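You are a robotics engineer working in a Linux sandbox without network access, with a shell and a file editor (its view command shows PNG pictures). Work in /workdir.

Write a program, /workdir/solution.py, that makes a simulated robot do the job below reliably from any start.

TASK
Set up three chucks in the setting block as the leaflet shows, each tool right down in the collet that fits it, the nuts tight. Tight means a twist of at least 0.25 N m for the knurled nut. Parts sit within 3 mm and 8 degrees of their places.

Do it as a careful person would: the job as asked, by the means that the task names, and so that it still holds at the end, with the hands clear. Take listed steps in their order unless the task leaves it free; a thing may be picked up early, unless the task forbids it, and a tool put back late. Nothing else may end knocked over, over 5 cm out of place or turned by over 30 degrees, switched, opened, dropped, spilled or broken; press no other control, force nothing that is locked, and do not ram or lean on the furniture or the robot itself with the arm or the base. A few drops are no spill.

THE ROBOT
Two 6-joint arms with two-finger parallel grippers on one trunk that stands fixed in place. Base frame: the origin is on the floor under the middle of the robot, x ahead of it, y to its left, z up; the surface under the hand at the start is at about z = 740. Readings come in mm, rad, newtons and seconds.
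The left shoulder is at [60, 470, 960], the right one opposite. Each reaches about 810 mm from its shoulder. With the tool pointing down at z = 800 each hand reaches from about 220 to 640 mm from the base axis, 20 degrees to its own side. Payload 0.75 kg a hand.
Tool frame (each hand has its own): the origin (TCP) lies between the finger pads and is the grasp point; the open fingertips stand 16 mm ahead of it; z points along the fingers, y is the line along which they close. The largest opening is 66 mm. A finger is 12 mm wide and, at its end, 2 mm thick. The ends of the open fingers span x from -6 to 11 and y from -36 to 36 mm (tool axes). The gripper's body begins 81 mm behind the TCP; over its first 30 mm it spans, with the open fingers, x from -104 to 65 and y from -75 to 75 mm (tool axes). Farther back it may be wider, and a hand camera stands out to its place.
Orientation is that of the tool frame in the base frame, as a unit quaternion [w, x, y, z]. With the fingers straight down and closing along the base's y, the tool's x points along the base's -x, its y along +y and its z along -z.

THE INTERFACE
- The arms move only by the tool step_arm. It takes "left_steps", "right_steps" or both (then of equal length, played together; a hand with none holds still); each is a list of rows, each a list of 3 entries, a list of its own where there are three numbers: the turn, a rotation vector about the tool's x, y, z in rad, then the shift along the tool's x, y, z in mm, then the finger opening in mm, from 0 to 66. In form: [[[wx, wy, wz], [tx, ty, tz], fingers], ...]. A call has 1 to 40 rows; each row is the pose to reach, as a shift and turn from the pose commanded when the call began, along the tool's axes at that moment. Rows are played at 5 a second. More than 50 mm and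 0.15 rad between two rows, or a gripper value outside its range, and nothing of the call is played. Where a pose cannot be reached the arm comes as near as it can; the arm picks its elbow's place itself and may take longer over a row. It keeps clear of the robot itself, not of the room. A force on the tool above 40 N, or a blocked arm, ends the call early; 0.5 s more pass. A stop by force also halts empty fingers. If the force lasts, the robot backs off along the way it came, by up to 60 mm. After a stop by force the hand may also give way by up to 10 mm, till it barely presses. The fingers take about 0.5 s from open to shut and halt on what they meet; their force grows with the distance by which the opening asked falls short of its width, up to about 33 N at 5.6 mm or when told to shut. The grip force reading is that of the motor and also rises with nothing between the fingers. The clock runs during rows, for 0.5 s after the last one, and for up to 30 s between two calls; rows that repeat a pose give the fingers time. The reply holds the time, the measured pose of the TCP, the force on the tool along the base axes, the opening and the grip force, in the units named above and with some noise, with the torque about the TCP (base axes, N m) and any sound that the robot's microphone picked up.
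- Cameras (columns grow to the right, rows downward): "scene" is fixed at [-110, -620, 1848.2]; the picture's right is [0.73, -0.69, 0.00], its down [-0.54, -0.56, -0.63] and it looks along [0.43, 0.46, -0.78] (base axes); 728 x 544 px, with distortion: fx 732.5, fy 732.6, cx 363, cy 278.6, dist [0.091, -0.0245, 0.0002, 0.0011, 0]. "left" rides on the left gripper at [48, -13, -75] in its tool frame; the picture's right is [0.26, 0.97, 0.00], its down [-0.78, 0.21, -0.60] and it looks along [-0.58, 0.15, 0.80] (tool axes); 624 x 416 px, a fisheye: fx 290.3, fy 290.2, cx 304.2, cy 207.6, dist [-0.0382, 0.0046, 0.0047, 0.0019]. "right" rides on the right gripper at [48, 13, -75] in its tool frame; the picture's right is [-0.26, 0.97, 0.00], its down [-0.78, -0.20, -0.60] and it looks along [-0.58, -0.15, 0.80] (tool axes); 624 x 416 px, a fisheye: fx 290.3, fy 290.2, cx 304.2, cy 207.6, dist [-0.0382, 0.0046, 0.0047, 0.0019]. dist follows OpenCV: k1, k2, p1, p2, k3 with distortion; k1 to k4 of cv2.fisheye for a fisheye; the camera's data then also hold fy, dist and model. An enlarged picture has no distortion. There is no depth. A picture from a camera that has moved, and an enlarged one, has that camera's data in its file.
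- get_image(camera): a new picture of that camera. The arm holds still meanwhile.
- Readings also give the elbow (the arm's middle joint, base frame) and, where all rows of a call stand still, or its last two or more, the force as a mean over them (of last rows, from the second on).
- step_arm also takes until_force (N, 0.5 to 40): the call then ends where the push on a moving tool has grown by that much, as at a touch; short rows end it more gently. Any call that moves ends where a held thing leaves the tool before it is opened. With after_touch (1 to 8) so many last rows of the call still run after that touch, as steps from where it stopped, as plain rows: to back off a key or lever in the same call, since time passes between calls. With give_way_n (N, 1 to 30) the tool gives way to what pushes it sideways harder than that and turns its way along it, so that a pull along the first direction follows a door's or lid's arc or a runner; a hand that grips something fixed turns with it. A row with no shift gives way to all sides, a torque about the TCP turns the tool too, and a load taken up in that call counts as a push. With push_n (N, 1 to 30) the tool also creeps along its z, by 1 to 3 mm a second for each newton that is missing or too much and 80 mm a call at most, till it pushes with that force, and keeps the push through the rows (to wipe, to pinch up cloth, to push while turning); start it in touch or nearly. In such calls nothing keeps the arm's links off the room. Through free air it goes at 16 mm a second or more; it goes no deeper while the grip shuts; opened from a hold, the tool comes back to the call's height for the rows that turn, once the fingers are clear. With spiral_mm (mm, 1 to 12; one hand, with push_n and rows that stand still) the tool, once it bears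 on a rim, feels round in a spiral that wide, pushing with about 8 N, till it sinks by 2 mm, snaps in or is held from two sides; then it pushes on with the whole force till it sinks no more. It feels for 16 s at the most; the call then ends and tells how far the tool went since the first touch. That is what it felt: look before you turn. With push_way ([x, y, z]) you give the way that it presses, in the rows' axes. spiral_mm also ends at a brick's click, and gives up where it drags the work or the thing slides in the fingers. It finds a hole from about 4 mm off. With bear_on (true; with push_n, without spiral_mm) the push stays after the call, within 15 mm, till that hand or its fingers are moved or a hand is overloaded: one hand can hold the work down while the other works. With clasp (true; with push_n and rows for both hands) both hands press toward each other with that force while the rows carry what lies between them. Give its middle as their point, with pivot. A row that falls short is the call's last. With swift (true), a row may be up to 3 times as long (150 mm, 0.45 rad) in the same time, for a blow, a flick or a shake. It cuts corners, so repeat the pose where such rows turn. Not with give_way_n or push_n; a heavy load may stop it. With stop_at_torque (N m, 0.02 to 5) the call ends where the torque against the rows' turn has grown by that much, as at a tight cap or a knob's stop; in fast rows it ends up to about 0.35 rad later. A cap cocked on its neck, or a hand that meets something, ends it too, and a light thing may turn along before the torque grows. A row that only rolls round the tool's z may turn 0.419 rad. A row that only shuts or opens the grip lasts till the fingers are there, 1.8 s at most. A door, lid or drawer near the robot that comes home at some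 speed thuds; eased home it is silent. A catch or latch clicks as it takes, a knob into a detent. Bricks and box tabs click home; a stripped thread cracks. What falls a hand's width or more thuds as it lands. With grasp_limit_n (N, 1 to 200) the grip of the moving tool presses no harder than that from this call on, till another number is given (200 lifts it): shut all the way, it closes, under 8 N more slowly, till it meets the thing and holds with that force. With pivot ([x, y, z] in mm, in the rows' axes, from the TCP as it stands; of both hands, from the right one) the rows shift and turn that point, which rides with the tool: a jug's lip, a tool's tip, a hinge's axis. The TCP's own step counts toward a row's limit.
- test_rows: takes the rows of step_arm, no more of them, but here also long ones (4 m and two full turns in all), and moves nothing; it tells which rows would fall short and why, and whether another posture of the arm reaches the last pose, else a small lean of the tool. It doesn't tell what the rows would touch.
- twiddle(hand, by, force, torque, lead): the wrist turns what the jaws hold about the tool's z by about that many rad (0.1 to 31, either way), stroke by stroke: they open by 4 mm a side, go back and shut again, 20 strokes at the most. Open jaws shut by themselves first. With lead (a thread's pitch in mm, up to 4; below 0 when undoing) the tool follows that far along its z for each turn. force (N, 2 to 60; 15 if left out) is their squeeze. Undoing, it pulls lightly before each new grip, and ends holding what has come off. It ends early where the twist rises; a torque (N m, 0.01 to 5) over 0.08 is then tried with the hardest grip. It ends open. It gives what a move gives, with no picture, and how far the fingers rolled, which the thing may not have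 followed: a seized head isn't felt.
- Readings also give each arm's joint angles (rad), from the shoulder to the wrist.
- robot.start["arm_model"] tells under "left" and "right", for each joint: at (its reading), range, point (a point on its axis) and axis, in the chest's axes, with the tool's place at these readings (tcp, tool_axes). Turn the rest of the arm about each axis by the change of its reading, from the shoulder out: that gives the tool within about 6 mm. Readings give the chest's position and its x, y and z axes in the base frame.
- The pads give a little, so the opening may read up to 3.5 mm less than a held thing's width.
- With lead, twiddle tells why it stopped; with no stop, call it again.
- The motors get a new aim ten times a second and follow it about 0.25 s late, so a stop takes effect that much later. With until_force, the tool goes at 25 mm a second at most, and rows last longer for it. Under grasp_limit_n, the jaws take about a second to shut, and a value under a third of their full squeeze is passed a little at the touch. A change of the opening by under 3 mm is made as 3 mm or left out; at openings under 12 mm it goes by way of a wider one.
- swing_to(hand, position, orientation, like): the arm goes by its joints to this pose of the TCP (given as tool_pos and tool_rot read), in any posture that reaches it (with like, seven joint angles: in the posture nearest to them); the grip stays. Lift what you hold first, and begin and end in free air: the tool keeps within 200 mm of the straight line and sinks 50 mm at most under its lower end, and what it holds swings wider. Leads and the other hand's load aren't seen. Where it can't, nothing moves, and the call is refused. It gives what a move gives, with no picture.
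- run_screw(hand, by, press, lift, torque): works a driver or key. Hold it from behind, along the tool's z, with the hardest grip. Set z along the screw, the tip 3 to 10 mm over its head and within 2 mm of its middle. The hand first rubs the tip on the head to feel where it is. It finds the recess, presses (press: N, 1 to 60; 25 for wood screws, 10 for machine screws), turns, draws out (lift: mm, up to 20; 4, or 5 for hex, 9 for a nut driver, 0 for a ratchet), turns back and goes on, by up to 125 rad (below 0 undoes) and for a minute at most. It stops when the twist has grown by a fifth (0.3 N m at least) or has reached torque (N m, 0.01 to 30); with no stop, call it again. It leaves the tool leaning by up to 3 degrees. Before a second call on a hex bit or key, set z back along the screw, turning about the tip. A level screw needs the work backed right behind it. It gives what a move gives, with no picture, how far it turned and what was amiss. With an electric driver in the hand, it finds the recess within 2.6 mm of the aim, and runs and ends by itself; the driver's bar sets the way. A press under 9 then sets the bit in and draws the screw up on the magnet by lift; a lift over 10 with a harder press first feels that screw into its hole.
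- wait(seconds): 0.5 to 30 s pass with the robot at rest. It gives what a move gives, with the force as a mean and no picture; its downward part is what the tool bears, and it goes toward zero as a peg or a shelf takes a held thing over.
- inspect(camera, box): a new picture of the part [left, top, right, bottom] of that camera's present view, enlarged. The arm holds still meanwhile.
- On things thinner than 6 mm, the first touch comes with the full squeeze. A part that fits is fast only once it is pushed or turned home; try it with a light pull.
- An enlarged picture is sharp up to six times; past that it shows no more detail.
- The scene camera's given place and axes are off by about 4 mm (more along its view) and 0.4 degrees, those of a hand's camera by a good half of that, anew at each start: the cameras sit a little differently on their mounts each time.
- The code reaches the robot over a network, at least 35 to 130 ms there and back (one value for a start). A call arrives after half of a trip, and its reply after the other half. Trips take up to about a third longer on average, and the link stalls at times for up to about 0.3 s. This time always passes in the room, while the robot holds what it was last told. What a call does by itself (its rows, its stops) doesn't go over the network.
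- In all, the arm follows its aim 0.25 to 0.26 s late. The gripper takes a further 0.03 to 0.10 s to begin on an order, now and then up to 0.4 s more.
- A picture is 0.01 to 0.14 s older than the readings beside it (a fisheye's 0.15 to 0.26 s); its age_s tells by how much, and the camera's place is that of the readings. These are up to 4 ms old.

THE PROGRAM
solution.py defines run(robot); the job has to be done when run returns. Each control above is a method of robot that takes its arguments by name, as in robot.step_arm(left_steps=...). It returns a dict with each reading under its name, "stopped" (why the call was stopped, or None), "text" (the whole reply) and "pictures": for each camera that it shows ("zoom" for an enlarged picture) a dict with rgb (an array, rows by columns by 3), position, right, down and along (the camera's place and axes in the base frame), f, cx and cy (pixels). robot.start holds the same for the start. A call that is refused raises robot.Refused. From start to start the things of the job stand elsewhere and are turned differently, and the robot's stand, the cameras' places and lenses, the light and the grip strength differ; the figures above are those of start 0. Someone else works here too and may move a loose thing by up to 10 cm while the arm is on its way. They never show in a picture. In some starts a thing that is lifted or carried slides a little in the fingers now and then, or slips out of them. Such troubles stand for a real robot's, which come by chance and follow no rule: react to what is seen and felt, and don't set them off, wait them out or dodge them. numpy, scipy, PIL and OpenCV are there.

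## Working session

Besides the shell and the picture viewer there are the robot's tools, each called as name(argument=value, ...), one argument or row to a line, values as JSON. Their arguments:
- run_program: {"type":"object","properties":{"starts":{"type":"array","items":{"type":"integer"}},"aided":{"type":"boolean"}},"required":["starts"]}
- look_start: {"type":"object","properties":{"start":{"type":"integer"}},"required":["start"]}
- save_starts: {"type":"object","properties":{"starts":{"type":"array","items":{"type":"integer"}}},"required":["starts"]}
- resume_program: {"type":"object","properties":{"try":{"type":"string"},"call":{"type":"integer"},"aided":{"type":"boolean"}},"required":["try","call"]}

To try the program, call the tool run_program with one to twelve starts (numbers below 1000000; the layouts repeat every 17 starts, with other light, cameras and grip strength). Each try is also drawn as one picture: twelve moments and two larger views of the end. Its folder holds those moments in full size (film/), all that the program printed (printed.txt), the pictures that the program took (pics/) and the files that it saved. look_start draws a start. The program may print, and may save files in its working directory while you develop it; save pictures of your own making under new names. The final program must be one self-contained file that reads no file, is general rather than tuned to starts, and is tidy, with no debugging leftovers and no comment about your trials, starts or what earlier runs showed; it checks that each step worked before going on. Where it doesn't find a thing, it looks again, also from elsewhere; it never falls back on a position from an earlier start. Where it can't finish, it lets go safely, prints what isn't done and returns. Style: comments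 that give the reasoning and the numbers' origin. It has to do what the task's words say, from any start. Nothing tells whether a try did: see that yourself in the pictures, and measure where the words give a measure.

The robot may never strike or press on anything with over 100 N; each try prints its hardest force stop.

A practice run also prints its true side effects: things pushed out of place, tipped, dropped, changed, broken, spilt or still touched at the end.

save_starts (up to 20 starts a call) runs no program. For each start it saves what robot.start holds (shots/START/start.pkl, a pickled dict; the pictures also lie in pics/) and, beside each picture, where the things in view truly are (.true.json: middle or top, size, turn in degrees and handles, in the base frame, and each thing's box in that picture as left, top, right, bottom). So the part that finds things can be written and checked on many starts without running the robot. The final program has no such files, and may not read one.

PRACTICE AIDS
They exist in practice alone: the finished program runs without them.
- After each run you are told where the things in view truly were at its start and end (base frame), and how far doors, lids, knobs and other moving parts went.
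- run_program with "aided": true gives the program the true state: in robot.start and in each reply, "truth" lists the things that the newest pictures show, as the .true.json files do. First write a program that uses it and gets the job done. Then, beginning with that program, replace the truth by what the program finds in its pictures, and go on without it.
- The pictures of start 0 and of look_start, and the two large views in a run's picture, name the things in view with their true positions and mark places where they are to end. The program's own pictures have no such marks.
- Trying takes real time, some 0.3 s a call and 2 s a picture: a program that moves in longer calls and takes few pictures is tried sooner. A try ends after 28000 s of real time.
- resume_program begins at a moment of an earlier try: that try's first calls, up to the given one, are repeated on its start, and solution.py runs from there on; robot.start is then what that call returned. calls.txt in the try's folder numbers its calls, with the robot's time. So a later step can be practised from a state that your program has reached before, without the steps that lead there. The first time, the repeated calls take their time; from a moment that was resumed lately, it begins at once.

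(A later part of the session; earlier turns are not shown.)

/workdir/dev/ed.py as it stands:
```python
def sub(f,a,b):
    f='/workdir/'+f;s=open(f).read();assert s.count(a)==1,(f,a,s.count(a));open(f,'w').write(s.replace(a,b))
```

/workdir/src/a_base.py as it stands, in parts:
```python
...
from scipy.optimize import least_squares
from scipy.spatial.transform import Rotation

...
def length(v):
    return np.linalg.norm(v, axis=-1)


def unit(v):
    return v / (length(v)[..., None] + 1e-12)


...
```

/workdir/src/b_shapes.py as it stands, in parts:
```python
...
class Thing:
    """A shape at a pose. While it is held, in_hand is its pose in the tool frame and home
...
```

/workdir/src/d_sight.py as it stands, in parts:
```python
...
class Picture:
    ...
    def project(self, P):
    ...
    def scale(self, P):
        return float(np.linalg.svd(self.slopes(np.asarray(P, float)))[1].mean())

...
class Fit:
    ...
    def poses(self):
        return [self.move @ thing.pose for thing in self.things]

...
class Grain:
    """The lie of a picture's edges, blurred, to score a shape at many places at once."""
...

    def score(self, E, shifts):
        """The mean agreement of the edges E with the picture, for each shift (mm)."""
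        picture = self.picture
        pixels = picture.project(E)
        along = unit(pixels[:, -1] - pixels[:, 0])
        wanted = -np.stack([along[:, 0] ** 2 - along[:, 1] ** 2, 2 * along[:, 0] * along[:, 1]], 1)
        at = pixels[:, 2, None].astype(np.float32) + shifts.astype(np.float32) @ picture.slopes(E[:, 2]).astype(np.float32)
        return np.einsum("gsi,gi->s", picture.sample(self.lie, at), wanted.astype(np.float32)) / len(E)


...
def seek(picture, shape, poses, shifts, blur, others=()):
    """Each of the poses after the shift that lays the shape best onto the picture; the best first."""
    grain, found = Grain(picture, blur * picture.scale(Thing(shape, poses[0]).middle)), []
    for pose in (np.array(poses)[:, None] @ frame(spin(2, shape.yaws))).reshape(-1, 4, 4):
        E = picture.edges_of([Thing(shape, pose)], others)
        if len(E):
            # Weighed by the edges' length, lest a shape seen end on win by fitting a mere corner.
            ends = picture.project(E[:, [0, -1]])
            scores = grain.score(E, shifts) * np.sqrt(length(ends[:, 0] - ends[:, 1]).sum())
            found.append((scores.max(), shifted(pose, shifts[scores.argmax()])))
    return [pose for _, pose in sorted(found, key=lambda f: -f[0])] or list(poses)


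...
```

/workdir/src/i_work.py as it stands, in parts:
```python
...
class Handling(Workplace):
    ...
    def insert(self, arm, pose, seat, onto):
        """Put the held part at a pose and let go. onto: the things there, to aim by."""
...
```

```bash
cd /workdir; cat src/i_work.py src/j_screw.py; cat dev/hooks.py
```

```text
# How a part goes into its place.
#   height: of its foot above the socket's floor, once it is there
#   short:  it is let go this far above that; below 0 it is aimed deeper, to be sure that it bears
#   depth:  how far above that aim it meets the rim
#   safe:   within this of the aim it is so far in that it can't topple
#   push:   the most that it is pushed with (N); from about 11 N on it would slide in the fingers
#   slack:  how far above its height it may be measured afterwards
Seat = namedtuple("Seat", "height short depth safe push slack")
# A collet's last 6 mm are left to its weight: the fingers would meet the body's rim.
SEATS = [Seat(0, 0, 31, 22, 6, 2.5), Seat(40, 6, 20, 13, 6, 3.5), Seat(40, 0, 40, 24, 6, 2.2),
         Seat(61.5, -4, 10.5, 7, 4, 2.2)]
ON_BENCH, IN_TOOL_BLOCK = Seat(0, -5, 13, 9.5, 2, 0), Seat(0, -2, 30, 20, 5, 0)


class Handling(Workplace):
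    """Picks parts up, carries them and puts them into their places."""

    DETOUR = 8.0          # the cost of setting a part down for another grasp

    def goal_costs(self, arm, part, hold, goal, rise):
        """The cost of each grasp at the goal, where round parts may be turned at will and a body by half turns."""
        cost = 1.5 * self.bench.awkwardness(arm.side, goal @ hold.grasps, hold.opening, rise, [part])
        if part.yaw_known:
            return np.minimum(cost, np.roll(cost, len(hold.HEADINGS) // 2, 1))
        return cost.min(1, keepdims=True)

    def best_grasp(self, part, hold, goal, rise):
        """The arm and the grasp that suit both the part's place and its goal."""
        found, tools = [], part.pose @ hold.grasps
        for arm in self.arms:
            cost = self.bench.awkwardness(arm.side, tools, hold.opening, hold.rise)
            # A grasp that doesn't suit the goal still serves to set the part down elsewhere.
            cost += np.minimum(self.goal_costs(arm, part, hold, goal, rise), self.DETOUR)
            for miss in self.misses:
                # After a miss, come from another side: the camera then has another view.
                alike = (tools[..., :3, :3] * miss[:3, :3]).sum((-1, -2)) > 2.8
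                cost += 3 * (alike & (length(tools[..., :3, 3] - miss[:3, 3]) < 30))
            found.append((cost.min(), arm, hold.grasps.reshape(-1, 4, 4)[cost.argmin()]))
        cost, arm, grasp = min(found, key=lambda f: f[0])
        say("grasp", part.shape.name, part.middle, arm.side, "cost %.1f tilt %.0f" % (cost, np.arccos(-grasp[2, 2]) / DEG))
        if not np.isfinite(cost):
            part.lost = True
            raise Trouble("no hand can take the " + part.shape.name)
        return arm, grasp

    def hover(self, part, hold, goal, rise):
        """Bring an open hand over the part and see just where it is; returns the arm and the tool's pose to grip at."""
        for _ in range(3):
            arm, grasp = self.best_grasp(part, hold, goal, rise)
            planned, known = part.pose, part.yaw_known
            self.park(but=arm)
            self.bench.travel(arm, backward(arm.side, shifted(planned @ grasp, hold.rise * UP)), hold.opening)
            picture = self.locate(arm, part, 12)
            if picture is None:
                part.lost = True
                self.misses.append(planned @ grasp)
                self.doubted.append(part.middle)
                raise Trouble("the %s is not where it was" % part.shape.name)
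            if part.shape in COLLETS and part.upright:
                self.check_bore(picture, part)
            # A body's flats show only from near by, and they may call for another grasp.
            if part.yaw_known == known and length(difference(part.pose, planned)[3:]) < 0.2:
                return arm, part.pose @ grasp
        raise Trouble("the %s's flats are not clear" % part.shape.name)

    def check_bore(self, picture, collet):
        bore = bore_of(picture, collet)
        say("bore", bore, collet.shape.bore, unit(picture.eye - collet.middle)[2])
        others = [t for shape in COLLETS for t in self.spares(shape) if t is not collet]
        for other in others:
            if abs(bore - other.shape.bore) < 0.5:
                collet.shape, other.shape = other.shape, collet.shape
                raise Trouble("this is the " + collet.shape.name)

    def pick(self, part, goal, rise):
        """Take a part with a grasp that suits its goal, and lift it; returns the arm."""
        hold = (HOLDS if part.upright else LYING_HOLDS)[part.shape]
        arm, tool = self.hover(part, hold, goal, rise)
        # It counts as a miss until the part is up.
        self.misses.append(tool)
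        if length((tool - arm.pose)[:2, 3]) > 4:
            arm.glide(arm.line(shifted(tool, hold.rise * UP)), speed=60)
        arm.glide(arm.line(tool), speed=60)
        before = part.middle
        self.locate(arm, part, 3)
        tool = shifted(tool, part.middle - before)
        if length((tool - arm.pose)[:3, 3]) > 2.5:
            arm.reach(tool, 2.5)
        arm.grip(0)
        say("gap", arm.gap, arm.squeeze)
        if not -4.5 < arm.gap - hold.width < 2:
            part.lost = True
            raise Trouble("the fingers did not close on the " + part.shape.name)
        part.in_hand, arm.held = inverse(arm.pose) @ part.pose, part
        self.look_in_hand(arm, fresh=True)
        part.home = part.pose
        arm.rise(rise - 20 if self.on_block(part) else hold.rise)
        if self.look_in_hand(arm) is None or hold.slide(part) > 10:
            raise Trouble("the %s has slid in the fingers" % part.shape.name)
        self.misses.pop()
        return arm

    def best_turn(self, arm, goal, rise):
        """The cost of the goal for the held part, and the goal turned about its axis as suits the hand."""
        part = arm.held
        goals = goal @ frame(spin(2, np.array([0, np.pi]) if part.shape is BODY else Hold.HEADINGS))
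        cost = self.bench.awkwardness(arm.side, arm.holding_at(goals), HOLDS[part.shape].opening, rise)
        return cost.min(), goals[cost.argmin()]

    def free_spots(self, radius, arms):
        """A few bare spots on the bench, apart from each other, that suit the arms."""
        spots = np.c_[grid(320, 20, np.eye(2)) + (400, 0), np.full(1024, TABLE)]
        # The bench reaches at least as far forward as anything has stood on it.
        front = min(thing.middle[0] for thing in self.first_things)
        spots = spots[(spots[:, 0] > max(270, front + 15)) & (spots[:, 0] < 500)]
        disc = grid(radius, 9)[length(grid(radius, 9)) < radius + 3]
        spots = spots[self.bench.clearance(frame(p=spots + 10 * UP), disc) > 5]
        # Both hands are most at ease some 480 mm from their shoulders.
        order = sum((length((spots - SHOULDER[arm.side])[:, :2]) - 480) ** 2 for arm in arms)
        found = []
        while len(found) < 6 and np.isfinite(order).any():
            found.append(spots[order.argmin()])
            order[length(spots - found[-1]) < 55] = np.inf
        return found

    def relay(self, arm, goal, rise):
        """Set the held part on a free spot from which a better grasp leads to the goal."""
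        part, bench, hold = arm.held, self.bench, HOLDS[arm.held.shape]
        there = {a: self.goal_costs(a, part, hold, goal, rise) for a in self.arms}
        taker, found = min(self.arms, key=lambda a: there[a].min()), []
        for spot in self.free_spots(max(45, part.shape.height / 2 + 10), (arm, taker)):
            poses = frame(spin(2, Hold.HEADINGS), spot)
            if part.shape not in TOOLS:
                here = {a: bench.awkwardness(a.side, poses[0] @ hold.grasps, hold.opening, hold.rise) for a in self.arms}
                cost = bench.awkwardness(arm.side, arm.holding_at(poses), hold.opening, hold.rise) + [
                    min((np.roll(here[a], -k, 1) + there[a]).min() for a in self.arms) for k in range(len(poses))]
                found.append((cost.min(), poses[cost.argmin()]))
            if lean_of(part.home) > 30 * DEG:
                # If this grasp can't stand it up, lay it down, the pads upright, with its foot away from the taker.
                roll = np.arctan2(part.in_hand[1, 0], part.in_hand[1, 1])
                poses = np.concatenate([poses @ part.shape.lying @ frame(spin(2, roll + a)) for a in (0, np.pi)])
                cost = (bench.awkwardness(arm.side, arm.holding_at(poses), hold.opening, hold.rise)
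                        + 20 + 5 * poses[:, :2, 2] @ unit((spot - SHOULDER[taker.side])[:2]))
                found.append((cost.min(), poses[cost.argmin()]))
        cost, pose = min(found, key=lambda f: f[0], default=(np.inf, None))
        if not np.isfinite(cost):
            raise Trouble("no free spot to regrip the " + part.shape.name)
        say("relay", cost, pose[:3, 3], yaw_of(pose) / DEG, lean_of(pose) / DEG)
        self.set_down(arm, pose, ON_BENCH)

    def set_down(self, arm, pose, seat):
        part = arm.held
        self.insert(arm, pose, seat, [])
        part.pose = shifted(pose, (part.pose - pose)[:3, 3] * [1, 1, 0])

    def clear_height(self, goal, seat, onto):
        """How far above its aim a part's foot is clear of all that it goes into or over."""
        tops = [t.pose[2, 3] + t.shape.height - goal[2, 3] for t in onto]
        return max([seat.depth] + tops)

    def insert(self, arm, pose, seat, onto):
        """Put the held part at a pose and let go. onto: the things there, to aim by."""
        part, goal = arm.held, shifted(pose, seat.short * UP)
        clear, aim = self.clear_height(goal, seat, onto), goal
        miss = difference(arm.held_pose, goal)
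        if length(miss[:2]) > 8 or length(miss[3:]) > 0.2:
            self.bench.travel(arm, backward(arm.side, arm.holding_at(shifted(goal, (clear + 30) * UP))))
            self.look_in_hand(arm)
        # A nut stops for a look above the tool, and again above the thread.
        heights = ([clear + 9] if clear > seat.depth + 10 else []) + [seat.depth + 9] * 8
        for tries, height in enumerate(heights):
            if tries or onto or arm.held_pose[2, 3] - goal[2, 3] > height:
                arm.glide(arm.line(arm.holding_at(shifted(aim, height * UP))), speed=30 if height < clear else 50)
            if onto:
                # If it has bounced off the rim three times, the flats may have been misread.
                part.yaw_known &= tries != 3
                picture = self.look_in_hand(arm, apply(goal, round_edges(24, seat.depth, 4)[:, 0]))
                if picture is None:
                    raise Trouble("the %s is not seen in the fingers" % part.shape.name)
                aim = self.align(picture, onto, goal[:3, 3]) @ goal
            if height > seat.depth + 10:
                continue
            left = self.lower(arm, aim, seat)
            if left < seat.safe:
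                self.let_go(arm)
                return
            if onto and 2 < abs(seat.depth - left) < 12:
                # It stands on the rim, which tells what the picture could not: how far off it is.
                sight = arm.held_pose[:3, 3] - arm.eye.aimed().eye
                part.in_hand = inverse(arm.pose) @ shifted(arm.held_pose, sight * (seat.depth - left) / sight[2])
        raise Trouble("the %s does not go in" % part.shape.name)

    def lower(self, arm, goal, seat):
        """Lower the held part in short steps, pushing harder where it is held up; returns how far it stays above."""
        push, lowest, stalls = 0.0, np.inf, 0
        while True:
            left = arm.held_pose[2, 3] - goal[2, 3]
            say("  lower", difference(arm.held_pose, goal) * [1, 1, 1, 57, 57, 57], push, arm.reply[arm.side + "_wrist_force"])
            if left < lowest - 1:
                push, lowest, stalls = min(max(push - 2, 0), 2), left, 0
            else:
                push, stalls = push + 1.5 * (left < seat.depth + 3), stalls + 1
            if left < 0.7 or push > seat.push or stalls > 7:
                return left
            step = arm.holding_at(shifted(goal, (left - 3) * UP))
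            arm.follow([backward(arm.side, step)], free=left > seat.depth + 6, push=push)

    def let_go(self, arm):
        """Ease off first: a hand that opens under load lurches down."""
        part = arm.held
        arm.relax()
        part.pose, part.in_hand, arm.held = arm.held_pose, None, None
        arm.grip(HOLDS[part.shape].opening)
        arm.rise(HOLDS[part.shape].rise)

    def put_in(self, part, pose, seat, onto):
        """Fetch a part and put it at a pose on the block; returns the arm, which waits above it."""
        goal = shifted(pose, seat.short * UP)
        rise = self.clear_height(goal, seat, onto) + 30
        for regrips in range(4):
            upright = part.upright
            arm = self.pick(part, goal, rise)
            cost, turned = self.best_turn(arm, goal, rise)
            say("turn cost", cost)
            # A tool can't be stood on the bench; any other part that lay is stood up first.
            if cost < (15 if part.shape in TOOLS else 0 if not upright else 10 if regrips else 4):
                self.insert(arm, shifted(turned, -seat.short * UP), seat, onto)
                return arm
            self.relay(arm, goal, rise)
        raise Trouble("no grasp brings the %s to the block" % part.shape.name)

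    def withdraw(self):
        """After trouble: put back what is held, and take the hands up out of the work."""
        for arm in self.arms:
            for _ in range(4):
                try:
                    self.back_out(arm)
                    break
                except Trouble as trouble:
                    print(trouble)

    def back_out(self, arm):
        part = arm.held
        if not part and arm.opening == 0 and arm.gap > 2.5:
            arm.grip(arm.gap + 10)
        # At a height of 920 the hand and what it holds are clear of the tallest chuck.
        if arm.pose[2, 3] < 910 and not (part and length((arm.held_pose - part.home)[:2, 3]) < 8):
            arm.rise(920 - arm.pose[2, 3])
        if part:
            raised = lean_of(part.home) < 30 * DEG and part.shape in TOOLS
            self.set_down(arm, part.home, IN_TOOL_BLOCK if raised else ON_BENCH)


class Job(Handling):
    """Builds up the chucks, checks each part and tightens the nuts."""

    TRIES = 9
    PITCH = 1.5
    TIGHT_HEIGHT = 57.3       # of a nut's foot above the socket's floor, about three turns down the thread
    STROKE_OPENING = 59.0
    TWIST = 0.3               # N m: over the 0.25 asked for, under the 0.35 or more at which the pads slip

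    def __init__(self, robot):
        super().__init__(robot)
        self.tight = [False] * 3

    def fit_next(self, k):
        """Fit the next part of chuck k, and see that it is home."""
        stack = self.stacks[k]
        shape, seat = CHUCKS[k][len(stack)], SEATS[len(stack)]
        pose = shifted(self.socket(k), seat.height * UP)
        for _ in range(self.TRIES):
            part = None
            try:
                part = self.find(shape)
                arm = self.put_in(part, pose, seat, [self.block] + stack)
                part.lost = not self.look_on_block(arm, part, frame(part.pose[:3, :3], pose[:3, 3]))
            except Trouble as trouble:
                print("T%d: %s" % (k + 1, trouble))
                self.withdraw()
                if not part or length((part.pose - pose)[:2, 3]) > 20:
                    continue
                part.lost = True
            # A part that slipped over the chuck may have fallen into it.
            if part.lost and not self.look_again(part, pose):
                continue
            miss = difference(part.pose, pose)
            if -5 < miss[2] < seat.slack and length(miss[:2]) < 3 and lean_of(part.pose) < 3 * DEG:
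                part.pose = pose if shape is not NUT else shifted(pose, miss[2] * UP)
                stack.append(part)
                return
            print("T%d: the %s is not home" % (k + 1, shape.name))
        raise Trouble("the %s could not be fitted" % shape.name)

    def look_again(self, part, pose):
        """Look for a part at its seat from up to three other places."""
        arm = min(self.arms, key=lambda a: length(pose[:3, 3] - SHOULDER[a.side]))
        self.park(but=arm)
        for q in view_joints(arm, self.bench, Thing(part.shape, pose).middle, 3, (150, 190)):
            self.bench.travel(arm, q, WIDE_OPEN)
            if self.look_on_block(arm, part, pose):
                part.lost = False
                break
        return not part.lost

    def best_sweep(self, nut):
        """The arm, the tilt, the first heading and the length of the longest stroke, up to a quarter turn."""
        hold, found = HOLDS[NUT], []
        for arm in self.arms:
            costs = self.bench.awkwardness(arm.side, standing(*nut.pose[:3, 3]) @ hold.grasps, self.STROKE_OPENING, 0)
            for tilt, cost in zip(hold.tilts, costs):
                for k, first in enumerate(hold.HEADINGS):
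                    run = np.roll(cost, -k - 1)[::-1][:19]
                    steps = np.argmax(np.r_[run, np.inf] > 4.5) - 1
                    if steps > 1 and self.can_rise(arm, standing(*nut.pose[:3, 3]) @ hold.grasp(first, tilt)):
                        found.append((steps - run[:steps + 1].mean(), arm, tilt, first, steps * 5 * DEG))
        if not found:
            raise Trouble("no hand can turn the nut")
        return max(found, key=lambda f: f[0])[1:]

    @staticmethod
    def can_rise(arm, tool):
        return joint_room(backward(arm.side, shifted(tool, np.array([[20], [40]]) * UP))).min() > 0

    def screw(self, nut):
        """Turn a nut, stroke by stroke, until two strokes in a row are stopped by its twist.

        The block is too far off for a hand straight above it, which twiddle needs. So the
        tilted hand swings round the nut's axis instead. Returns the arm, which waits above.
        """
        hold = HOLDS[NUT]
        arm, tilt, first, span = self.best_sweep(nut)
        say("sweep", arm.side, tilt / DEG, first / DEG, span / DEG)

        def at(headings, rise=0.0):
            return shifted(standing(*nut.pose[:3, 3]) @ hold.grasp(headings, tilt), rise * UP)

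        self.park(but=arm)
        self.bench.travel(arm, backward(arm.side, at(first, hold.rise)), self.STROKE_OPENING)
        self.locate(arm, nut, 4)
        arm.glide(arm.line(at(first, hold.rise - 15)), speed=50)
        arm.glide(arm.line(at(first)), speed=50)
        self.locate(arm, nut, 2)
        turned, stops, twists = 0.0, 0, []
        while stops < 2 and turned < 9 * np.pi:
            if length((at(first) - arm.pose)[:3, 3]) > 3:
                arm.reach(at(first), 3)
            arm.grip(0)
            if abs(arm.gap - hold.width) > 4:
                raise Trouble("the fingers did not close on the nut")
            # Near the seat the strokes are short: fingers that slip for long work their way off the nut.
            stroke = min(span, 25 * DEG) if stops or turned > 6.3 * np.pi else span
            path = at(np.linspace(first, first - stroke, 20), np.linspace(0, -1, 20)[:, None])
            start = arm.pose
            stopped = arm.glide(backward(arm.side, path), speed=100, free=False, stop_at_torque=self.TWIST)
            made = -difference(arm.pose, start)[5]
            say("stroke %.0f" % (made / DEG), stopped, difference(arm.pose, at(first - made))[:3], arm.squeeze, arm.reply[arm.side + "_ft_torque"])
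            # Where the pads slip before the stop comes, the twist that they leave tells it instead.
            twists.append(arm.reply[arm.side + "_ft_torque"][2])
            slipping = len(twists) > 5 and twists[-1] - np.percentile(twists, 30) > self.TWIST - 0.02
            stops = (stops + 1 if made < 30 * DEG else 1) if stopped or slipping else 0
            turned += made
            nut.pose = shifted(nut.pose, -min(made, max(6.2 * np.pi - turned + made, 0)) / (2 * np.pi) * self.PITCH * UP)
            arm.grip(self.STROKE_OPENING)
            if not arm.aim_known:
                arm.swing(arm.joints)
            arm.glide(backward(arm.side, at(np.linspace(first - made, first, 20))), speed=150)
        say("turns", turned / 2 / np.pi)
        arm.rise(hold.rise)
        if stops < 2:
            raise Trouble("the nut does not come tight")
        return arm

    def tighten(self, k):
        nut = self.stacks[k][-1]
        seat = shifted(self.socket(k), self.TIGHT_HEIGHT * UP)
        for _ in range(3):
            try:
                arm = self.screw(nut)
            except Trouble as trouble:
                print("T%d: %s" % (k + 1, trouble))
                self.withdraw()
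                continue
            # A nut that binds on its way would stand higher.
            nut.lost = not self.look_on_block(arm, nut, seat)
            seen = not nut.lost or self.look_again(nut, seat)
            nut.pose, nut.lost = shifted(seat, (nut.pose - seat)[2, 3] * seen * UP), False
            if seen and nut.pose[2, 3] - seat[2, 3] < 1.8:
                self.tight[k] = True
                return
            print("T%d: the nut is not seen right down" % (k + 1))

    def work(self):
        """The leaflet's steps: all bodies, all collets, all tools, then each nut."""
        self.prepare()
        for stage in range(4):
            for k in range(3):
                self.fit_next(k)
                checkpoint(self, "%d%d" % (stage, k))
                if stage == 3:
                    self.tighten(k)

    def undone(self):
        return ["T%d: %s" % (k + 1, ", ".join([s.name for s in CHUCKS[k][len(self.stacks[k]):]] + ["tightening"]))
                for k in range(3) if not self.tight[k]]


def run(robot):
    job = Job(robot)
    try:
        job.work()
    except Trouble as trouble:
        print("Giving up:", trouble)
        job.withdraw()
    try:
        job.park()
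    except Trouble as trouble:
        print(trouble)
    print("Not done - " + "; ".join(job.undone()) if job.undone() else "All three chucks are set up and tight.")
# ---- dev hooks
import pickle, time, io, base64, zlib, traceback
np.set_printoptions(precision=2,suppress=True,linewidth=200)
_OUT=[None];_T0=time.time()
class Counted:
    def __init__(s,r,n=0):s._r=r;s.n=n;s.start=r.start;s.Refused=r.Refused;s.clock=0;s.truth=r.start.get('truth')
    def __getattr__(s,k):
        f=getattr(s._r,k)
        def g(**kw):
            s.n+=1;x=f(**kw);s.clock=x.get('clock',s.clock);s.truth=x.get('truth',s.truth);return x
        return g
R=[None]
def say(*a):
    if _OUT[0] is None:_OUT[0]=open('out.txt','w')
    print('[%d %.0f]'%(R[0].n,R[0].clock) if R[0] else '',*a,file=_OUT[0],flush=True)
def _consts():
    d={s.name:s for s in [BODY,NUT,BLOCK,TOOL_BLOCK,CHUCK_BLOCK]+COLLETS+TOOLS};return d
class _P(pickle.Pickler):
    def persistent_id(s,o):
        if isinstance(o,Counted):return 'robot'
        if isinstance(o,(Lathe,Slab)) and _consts().get(o.name) is o:return o.name
        if isinstance(o,np.ndarray) and o.size>100000:return 'big'
        if isinstance(o,type) and globals().get(o.__name__) is o and o.__module__==Arm.__module__:return 'cls:'+o.__name__
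        return None
    def reducer_override(s,o):
        if type(o).__module__==Arm.__module__ and not isinstance(o,type) and hasattr(o,'__dict__') and not callable(o):
            return object.__new__,(type(o),),o.__dict__
        return NotImplemented
class _U(pickle.Unpickler):
    def persistent_load(s,k):
        return R[0] if k=='robot' else None if k=='big' else globals()[k[4:]] if k.startswith('cls:') else _consts()[k]
def checkpoint(job,name):
    b=io.BytesIO();_P(b).dump((R[0].n if R[0] else 0,job));open('cp_%s.pkl'%name,'wb').write(b.getvalue());say('checkpoint',name)
def restore(data):
    n,job=_U(io.BytesIO(data)).load()
    if R[0]:R[0].n=n
    return job
def sketch(pic,fits,name,s=1):
    im=cv2.resize((255*(pic.rgb/255.)**.8).astype(np.uint8),None,fx=s,fy=s,interpolation=cv2.INTER_CUBIC)
    for f in fits:
        if not f.seen:continue
        E=apply(f.move@inverse(f.last_move),f.edges[0])
        for u,g in zip(pic.project(E),f.found):
            if np.abs(u).max()<3000:cv2.polylines(im,[(((u[1:4]+.5)*s-.5)*16).astype(np.int32)],False,(0,255,0) if g else (255,0,0),1,cv2.LINE_AA,4)
    cv2.imwrite('s%03d_%s.jpg'%(R[0].n if R[0] else 0,name),im[...,::-1])
_imp=Fit.improve
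def _improve(s,*a):
    s.last_move=s.move;return _imp(s,*a)
Fit.improve=_improve
LOG=[];PICS=[]
_play=Arm.play
def _play2(s,aims,opening=None,**o):
    r0=s.read.copy()
    try:return _play(s,aims,opening,**o)
    finally:_log(s,r0,aims)
def _log(s,r0,aims):
    x=s.reply['stopped']
    if x or s.reply.get('sound'):say('!!',x,s.reply.get('sound'))
    LOG.append(dict(n=R[0].n,t=R[0].clock,side=s.side,aim=s.aim.copy(),read=s.read.copy(),r0=r0,dir=s.direction.copy(),F=np.array(s.reply[s.side+'_wrist_force']),T=np.array(s.reply[s.side+'_ft_torque']),sq=s.squeeze,gap=s.gap,w=s.held.shape.weight if s.held else 0,stop=x,err=s.error.copy(),rows=len(aims),lag=s.expected_lag(s.read,s.direction),tag=TAG[0]))
TAG=['']
Arm.play=_play2
_dev=Camera.develop
def _dev2(s,data):
    p=_dev(s,data)
    if R[0]:
        J=JOB[0];th=[(t.shape.name,t.pose if t.in_hand is None else [a for a in J.arms if a.held is t][0].pose@t.in_hand,t.in_hand is not None) for t in J.bench.things] if J and hasattr(J,'bench') else []
        PICS.append(dict(n=R[0].n,cam=s.name,pose=p.pose.copy(),tool=s.arm.pose if s.arm else None,gap=s.arm.gap if s.arm else 0,things=th,key=(round(data['cx'],1),round(data['cy'],1),int(data['rgb'][::16,::16].sum())),tag=TAG[0]))
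    return p
Camera.develop=_dev2
JOB=[None]
_print=print
def print(*a,**k):
    _print(*a,**k)
    if not k and R[0]:say('PRINT',*a)
_init=Job.__init__
def _init2(s,r):_init(s,r);JOB[0]=s
Job.__init__=_init2
_run=run
def tr(*names):
    T=R[0].truth
    if not T:return
    T=T['things'] if isinstance(T,dict) else T
    return [(t['name'][:9],t['centre'],t['yaw'],t.get('tilt')) for t in T if any(n in t['name'] for n in names)]
def run(robot):
    R[0]=robot=Counted(robot)
    try:
        if 'main' in globals():
            JOB[0]=job=restore(CP) if CP else Job(robot);main(job)
        else:_run(robot)
    except Exception:say(traceback.format_exc())
    finally:pickle.dump(dict(log=LOG,pics=PICS),open('log.pkl','wb'));say('real',time.time()-_T0)
```

```bash
cd /workdir; cat /tmp/t32.py; cat dev/P.py; cat dev/tsur.py; cat /tmp/t8.py
```

```text
import sys;sys.path.insert(0,'dev')
from tsur import *
import S as SS
SS.say=print
ims=[]
for d,k,shape in (('runs/031_start31',1,BODY),('runs/032_start36',1,BODY),('runs/031_start32',-1,TOOLS[2]),('runs/031_start33',1,BODY),('runs/031_start21',1,COLLETS[1])):
    M=mosaics_of(d)
    if len(M)<2:continue
    s0,s1=Survey(M[0][1]),Survey(M[k][1]);n=M[k][0]
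    rec=[r for r,p in pics(d,lambda r:r['cam']=='scene' and r['things']) if int(r['file'].split('/')[-1].split('_')[0])<=n][-1]
    moved=[t for t in rec['T'] if isinstance(t.shape,Lathe) and t.pose[2,3]>745 and t.upright and t.shape not in TOOLS or t.pose[2,3]>780]
    news=s1.news(s0,moved);im=(news.rgb*(.35+.65*news.mask[...,None])).astype(np.uint8);t0=time.time()
    for poses in s1.strays(shape,news):
        print(d,len(poses),[(Thing(shape,p).middle.round().tolist(),round(lean_of(p)/DEG)) for p in poses[:3]],time.time()-t0)
        if poses:draw(news,news.edges_of([Thing(shape,poses[0])]),im=im)
    ims.append(im)
mont(ims,cols=2,scale=.72)
from S import *
def pics(d,cond=lambda r:True):
    """logged pictures of a run as (record, Picture)"""
    P=[r for r in pickle.load(open(d+'/log.pkl','rb'))['pics']];F={}
    for f in glob.glob(d+'/pics/*.json'):
        if 'true' in f:continue
        c=json.load(open(f));F.setdefault((round(c['cx'],1),round(c['cy'],1)),[]).append(f)
    for r in P:
        if not cond(r):continue
        for f in F.get(r['key'][:2],[]):
            rgb=cv2.imread(f.replace('.json','.png'))[...,::-1].copy()
            if int(rgb[::16,::16].sum())==r['key'][2]:
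                c=json.load(open(f));c['rgb']=rgb;hand=r['cam']!='scene'
                th=[Thing(SHAPES[n],T) for n,T,h in r['things'] if n in SHAPES];r['held']=([t for t,x in zip(th,r['things']) if x[2]]+[None])[0];r['T']=th;r['file']=f
                yield r,Picture(c,r['pose'],[Thing(Gripper(r['gap']),r['tool'])] if hand else [],1.1 if hand and c.get('model')!='fisheye' else .7);break
# offline survey test over saved mosaics
from P import *
def mosaic_of(d):
    fs=sorted(glob.glob(d+'/pics/*zoom.json'));w=loadpic(d+'/pics/000_scene.png');J=[json.load(open(f)) for f in fs]
    T=[(f,j) for f,j in zip(fs,J) if length(np.array(j['position'])-w.eye)<1]
    groups=[]
    for f,j in T:
        n=int(f.split('/')[-1][:3])
        if groups and abs(groups[-1][-1][1]/j['f']-1)<.04 and n==groups[-1][-1][2]+1:groups[-1].append((f,j['f'],n))
        else:groups.append([(f,j['f'],n)])
    g=[g for g in groups if g[0][1]<3.9*w.focal[0]];g=max(g,key=len)
    return stitched([loadpic(f.replace('.json','.png')) for f,_,_ in g],w),w
def check(known,s):
    T=[t for t in truths(s) if t['name'] in SHAPES];msg=''
    for t in T:
        kind=lambda n:n.split()[-1] if 'collet' in n else n
        d=min([length(k.middle[:2]-t['centre'][:2]) for k in known if k and kind(k.shape.name)==kind(t['name'])]+[999])
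        if d>22:msg+=' MISS %s %s'%(t['name'],t['centre'][:2])
    return msg
def mosaics_of(d):
    fs=sorted(glob.glob(d+'/pics/*zoom.json'),key=lambda f:int(f.split('/')[-1].split('_')[0]));w=loadpic(d+'/pics/000_scene.png');J=[json.load(open(f)) for f in fs]
    T=[(f,j) for f,j in zip(fs,J) if length(np.array(j['position'])-w.eye)<1];groups=[]
    for f,j in T:
        n=int(f.split('/')[-1].split('_')[0])
        if groups and abs(groups[-1][-1][1]/j['f']-1)<.04 and n==groups[-1][-1][2]+1:groups[-1].append((f,j['f'],n))
        else:groups.append([(f,j['f'],n)])
    pose=[r['pose'] for r in pickle.load(open(d+'/log.pkl','rb'))['pics'] if r['cam']=='scene'][-1];w.pose=pose
    G=[g for g in groups if g[0][1]<4.9*w.focal[0] and len(g)>=3];k=max(len(g) for g in G)
    return [(g[0][2],stitched([loadpic(f.replace('.json','.png'),pose) for f,_,_ in g],w)) for g in G if len(g)==k]
import sys;sys.path.insert(0,'dev')
from tsur import *
import S as SS
D=sorted(glob.glob('runs/013*')+glob.glob('runs/014*')+glob.glob('runs/020*')+glob.glob('runs/024*')+glob.glob('runs/029*'))[int(sys.argv[1])::2]
for d in D:
    t0=time.time();s=int(d.split('start')[1]);m,w=mosaic_of(d)
    W=Workplace.__new__(Workplace);W.misses=[];W.overview=Survey(m);msg=[];SS.say=lambda *x:msg.append(x)
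    W.block=Survey(loadpic(d+'/pics/003_scene.png')).slab(BLOCK,np.arange(-12,13,2)*DEG,[])
    W.complete(W.overview,[W.block]);K=W.bench.things
    print(d,len(K),'behind %.0f'%msg[0][1],[(t.shape.name,t.middle.round().tolist(),round(yaw_of(t.pose)/DEG)) for t in K if not t.upright],check(K,s),'%.0fs'%(time.time()-t0),flush=True)
```

View /tmp/m.png

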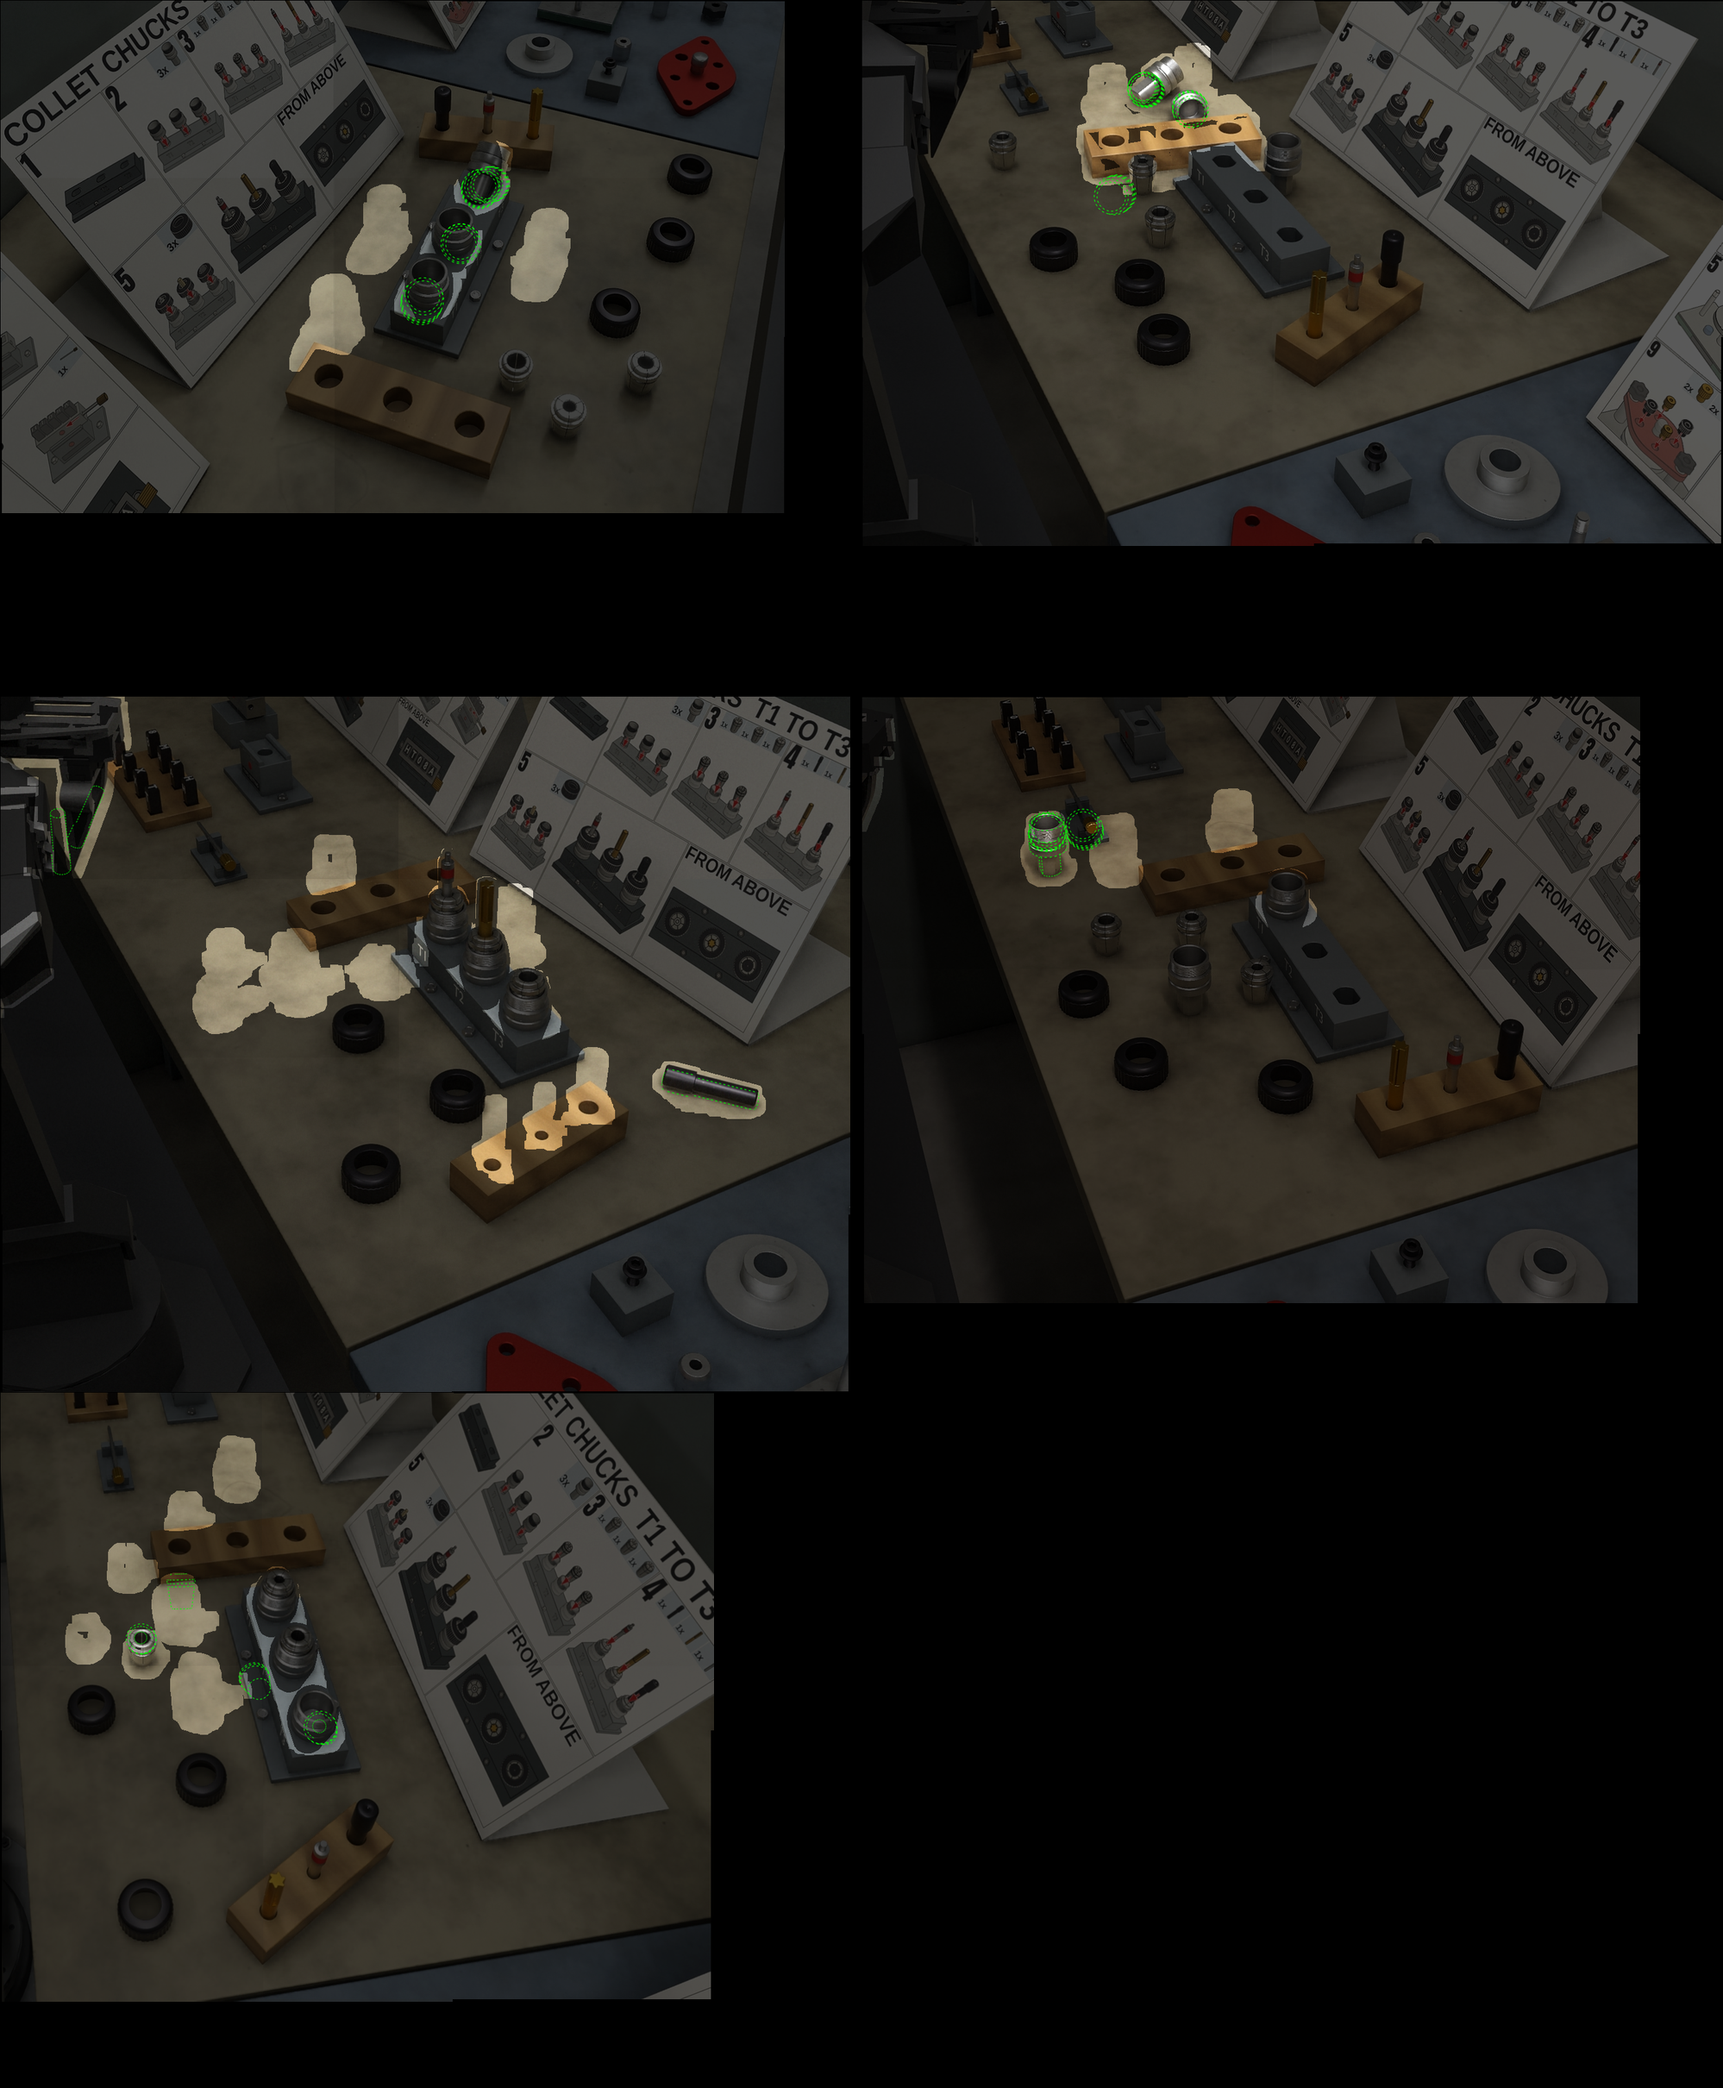

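```bash
cd /workdir; cat > /tmp/e5.py <<'EOF'
import sys;sys.path.insert(0,'dev')
from ed import sub
sub('src/d_sight.py','''    def score(self, E, shifts):
        """The mean agreement of the edges E with the picture, for each shift (mm)."""
        picture = self.picture
        pixels = picture.project(E)
        along = unit(pixels[:, -1] - pixels[:, 0])
        wanted = -np.stack([along[:, 0] ** 2 - along[:, 1] ** 2, 2 * along[:, 0] * along[:, 1]], 1)
''','''    def score(self, E, shifts, weights=1.0):
        """The mean agreement of the edges E with the picture, for each shift (mm)."""
        picture = self.picture
        pixels = picture.project(E)
        along = unit(pixels[:, -1] - pixels[:, 0])
        wanted = -(np.stack([along[:, 0] ** 2 - along[:, 1] ** 2, 2 * along[:, 0] * along[:, 1]]) * weights).T
''')
sub('src/d_sight.py','''    grain, found = Grain(picture, blur * picture.scale(Thing(shape, poses[0]).middle)), []
''','''    blur *= picture.scale(Thing(shape, poses[0]).middle)
    grain, found = Grain(picture, blur), []
''')
sub('src/d_sight.py','''            # Weighed by the edges' length, lest a shape seen end on win by fitting a mere corner.
            ends = picture.project(E[:, [0, -1]])
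            scores = grain.score(E, shifts) * np.sqrt(length(ends[:, 0] - ends[:, 1]).sum())
''','''            # Edges count by their length, and once where they fall together, lest a shape seen end on win.
            pixels = picture.project(E)
            spans, nodes = length(pixels[:, -1] - pixels[:, 0]), pixels[:, ::2].reshape(-1, 2)
            near = np.exp(-cdist(pixels[:, 2], nodes, "sqeuclidean") / (4 * blur + 2) ** 2)
            weights = spans / np.maximum(near @ np.repeat(spans / 3, 3) / (1.8 * (4 * blur + 2)), 1)
            scores = grain.score(E, shifts, weights) * len(E) / np.sqrt(weights.sum() + 1e-9)
''')
sub('src/a_base.py','from scipy.spatial.transform','from scipy.spatial.distance import cdist\nfrom scipy.spatial.transform')
EOF
python3 /tmp/e5.py && python3 dev/build.py && python3 /tmp/t32.py
```

```text
patch [ 489. -207.  765.] 0.24388656
runs/031_start31 40 [([510.0, -204.0, 768.0], 37), ([503.0, -210.0, 772.0], 62), ([510.0, -204.0, 768.0], 43)] 6.4962317943573
patch [ 497. -273.  765.] 0.17413446
runs/031_start31 40 [([506.0, -248.0, 741.0], 81), ([506.0, -248.0, 741.0], 87), ([512.0, -251.0, 746.0], 155)] 12.68086314201355
patch [529. -27. 765.] 0.105803445
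runs/031_start31 40 [([503.0, -38.0, 764.0], 43), ([502.0, -40.0, 765.0], 50), ([502.0, -36.0, 763.0], 37)] 18.62926483154297
patch [ 531. -105.  765.] 0.07687089
runs/031_start31 40 [([514.0, -128.0, 778.0], 50), ([497.0, -115.0, 762.0], 99), ([527.0, -72.0, 736.0], 74)] 24.314220190048218
patch [549. 249. 765.] 0.7859325
runs/032_start36 40 [([542.0, 260.0, 778.0], 68), ([543.0, 259.0, 776.0], 74), ([542.0, 260.0, 778.0], 68)] 6.46002197265625
patch [573. 309. 765.] 0.633428
runs/032_start36 40 [([563.0, 306.0, 752.0], 68), ([564.0, 305.0, 751.0], 68), ([563.0, 306.0, 752.0], 68)] 12.758301496505737
patch [557. 195. 765.] 0.4051655
runs/032_start36 40 [([561.0, 198.0, 773.0], 118), ([559.0, 199.0, 773.0], 74), ([560.0, 198.0, 771.0], 118)] 18.512727975845337
patch [421. 107. 765.] 0.34190857
runs/032_start36 25 [([423.0, 105.0, 763.0], 19), ([421.0, 102.0, 758.0], 31), ([421.0, 106.0, 764.0], 12)] 24.451708555221558
patch [ 643. -375.  765.] 0.5709659
runs/031_start32 40 [([645.0, -379.0, 763.0], 79), ([645.0, -379.0, 763.0], 96), ([645.0, -379.0, 763.0], 73)] 2.416613817214966
patch [293. 389. 765.] 0.53499943
runs/031_start32 40 [([298.0, 378.0, 746.0], 135), ([296.0, 376.0, 743.0], 112), ([297.0, 377.0, 744.0], 124)] 4.949273347854614
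patch [211. 259. 765.] 0.332025
runs/031_start32 40 [([239.0, 263.0, 779.0], 135), ([240.0, 265.0, 783.0], 174), ([239.0, 263.0, 779.0], 141)] 7.2766852378845215
patch [485. -97. 765.] 0.23709375
runs/031_start32 0 [] 9.782769441604614
patch [389. 219. 765.] 0.50070864
runs/031_start33 40 [([392.0, 210.0, 753.0], 6), ([390.0, 210.0, 752.0], 0), ([388.0, 211.0, 753.0], 6)] 4.4247448444366455
patch [375. 137. 765.] 0.30600667
runs/031_start33 40 [([380.0, 153.0, 790.0], 0), ([377.0, 153.0, 789.0], 6), ([381.0, 152.0, 789.0], 6)] 10.105281829833984
patch [447. 195. 765.] 0.29849246
runs/031_start33 40 [([407.0, 196.0, 752.0], 87), ([448.0, 201.0, 774.0], 74), ([431.0, 203.0, 771.0], 149)] 16.34229326248169
patch [211. 389. 765.] 0.17205992
runs/031_start33 0 [] 20.778859615325928
patch [343.  47. 765.] 0.45241642
runs/031_start21 40 [([342.0, 44.0, 762.0], 171), ([341.0, 45.0, 763.0], 171), ([343.0, 46.0, 764.0], 180)] 2.1834206581115723
patch [391. 135. 765.] 0.21353596
runs/031_start21 3 [([399.0, 126.0, 759.0], 47), ([400.0, 125.0, 758.0], 47), ([387.0, 128.0, 758.0], 47)] 4.218700408935547
patch [449. -15. 765.] 0.088062815
runs/031_start21 40 [([449.0, -16.0, 764.0], 104), ([461.0, -12.0, 770.0], 76), ([455.0, -19.0, 764.0], 161)] 5.853055477142334
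patch [511. -93. 765.] 0.08411907
runs/031_start21 40 [([506.0, -86.0, 767.0], 19), ([504.0, -86.0, 766.0], 161), ([503.0, -87.0, 766.0], 161)] 7.398248910903931
```

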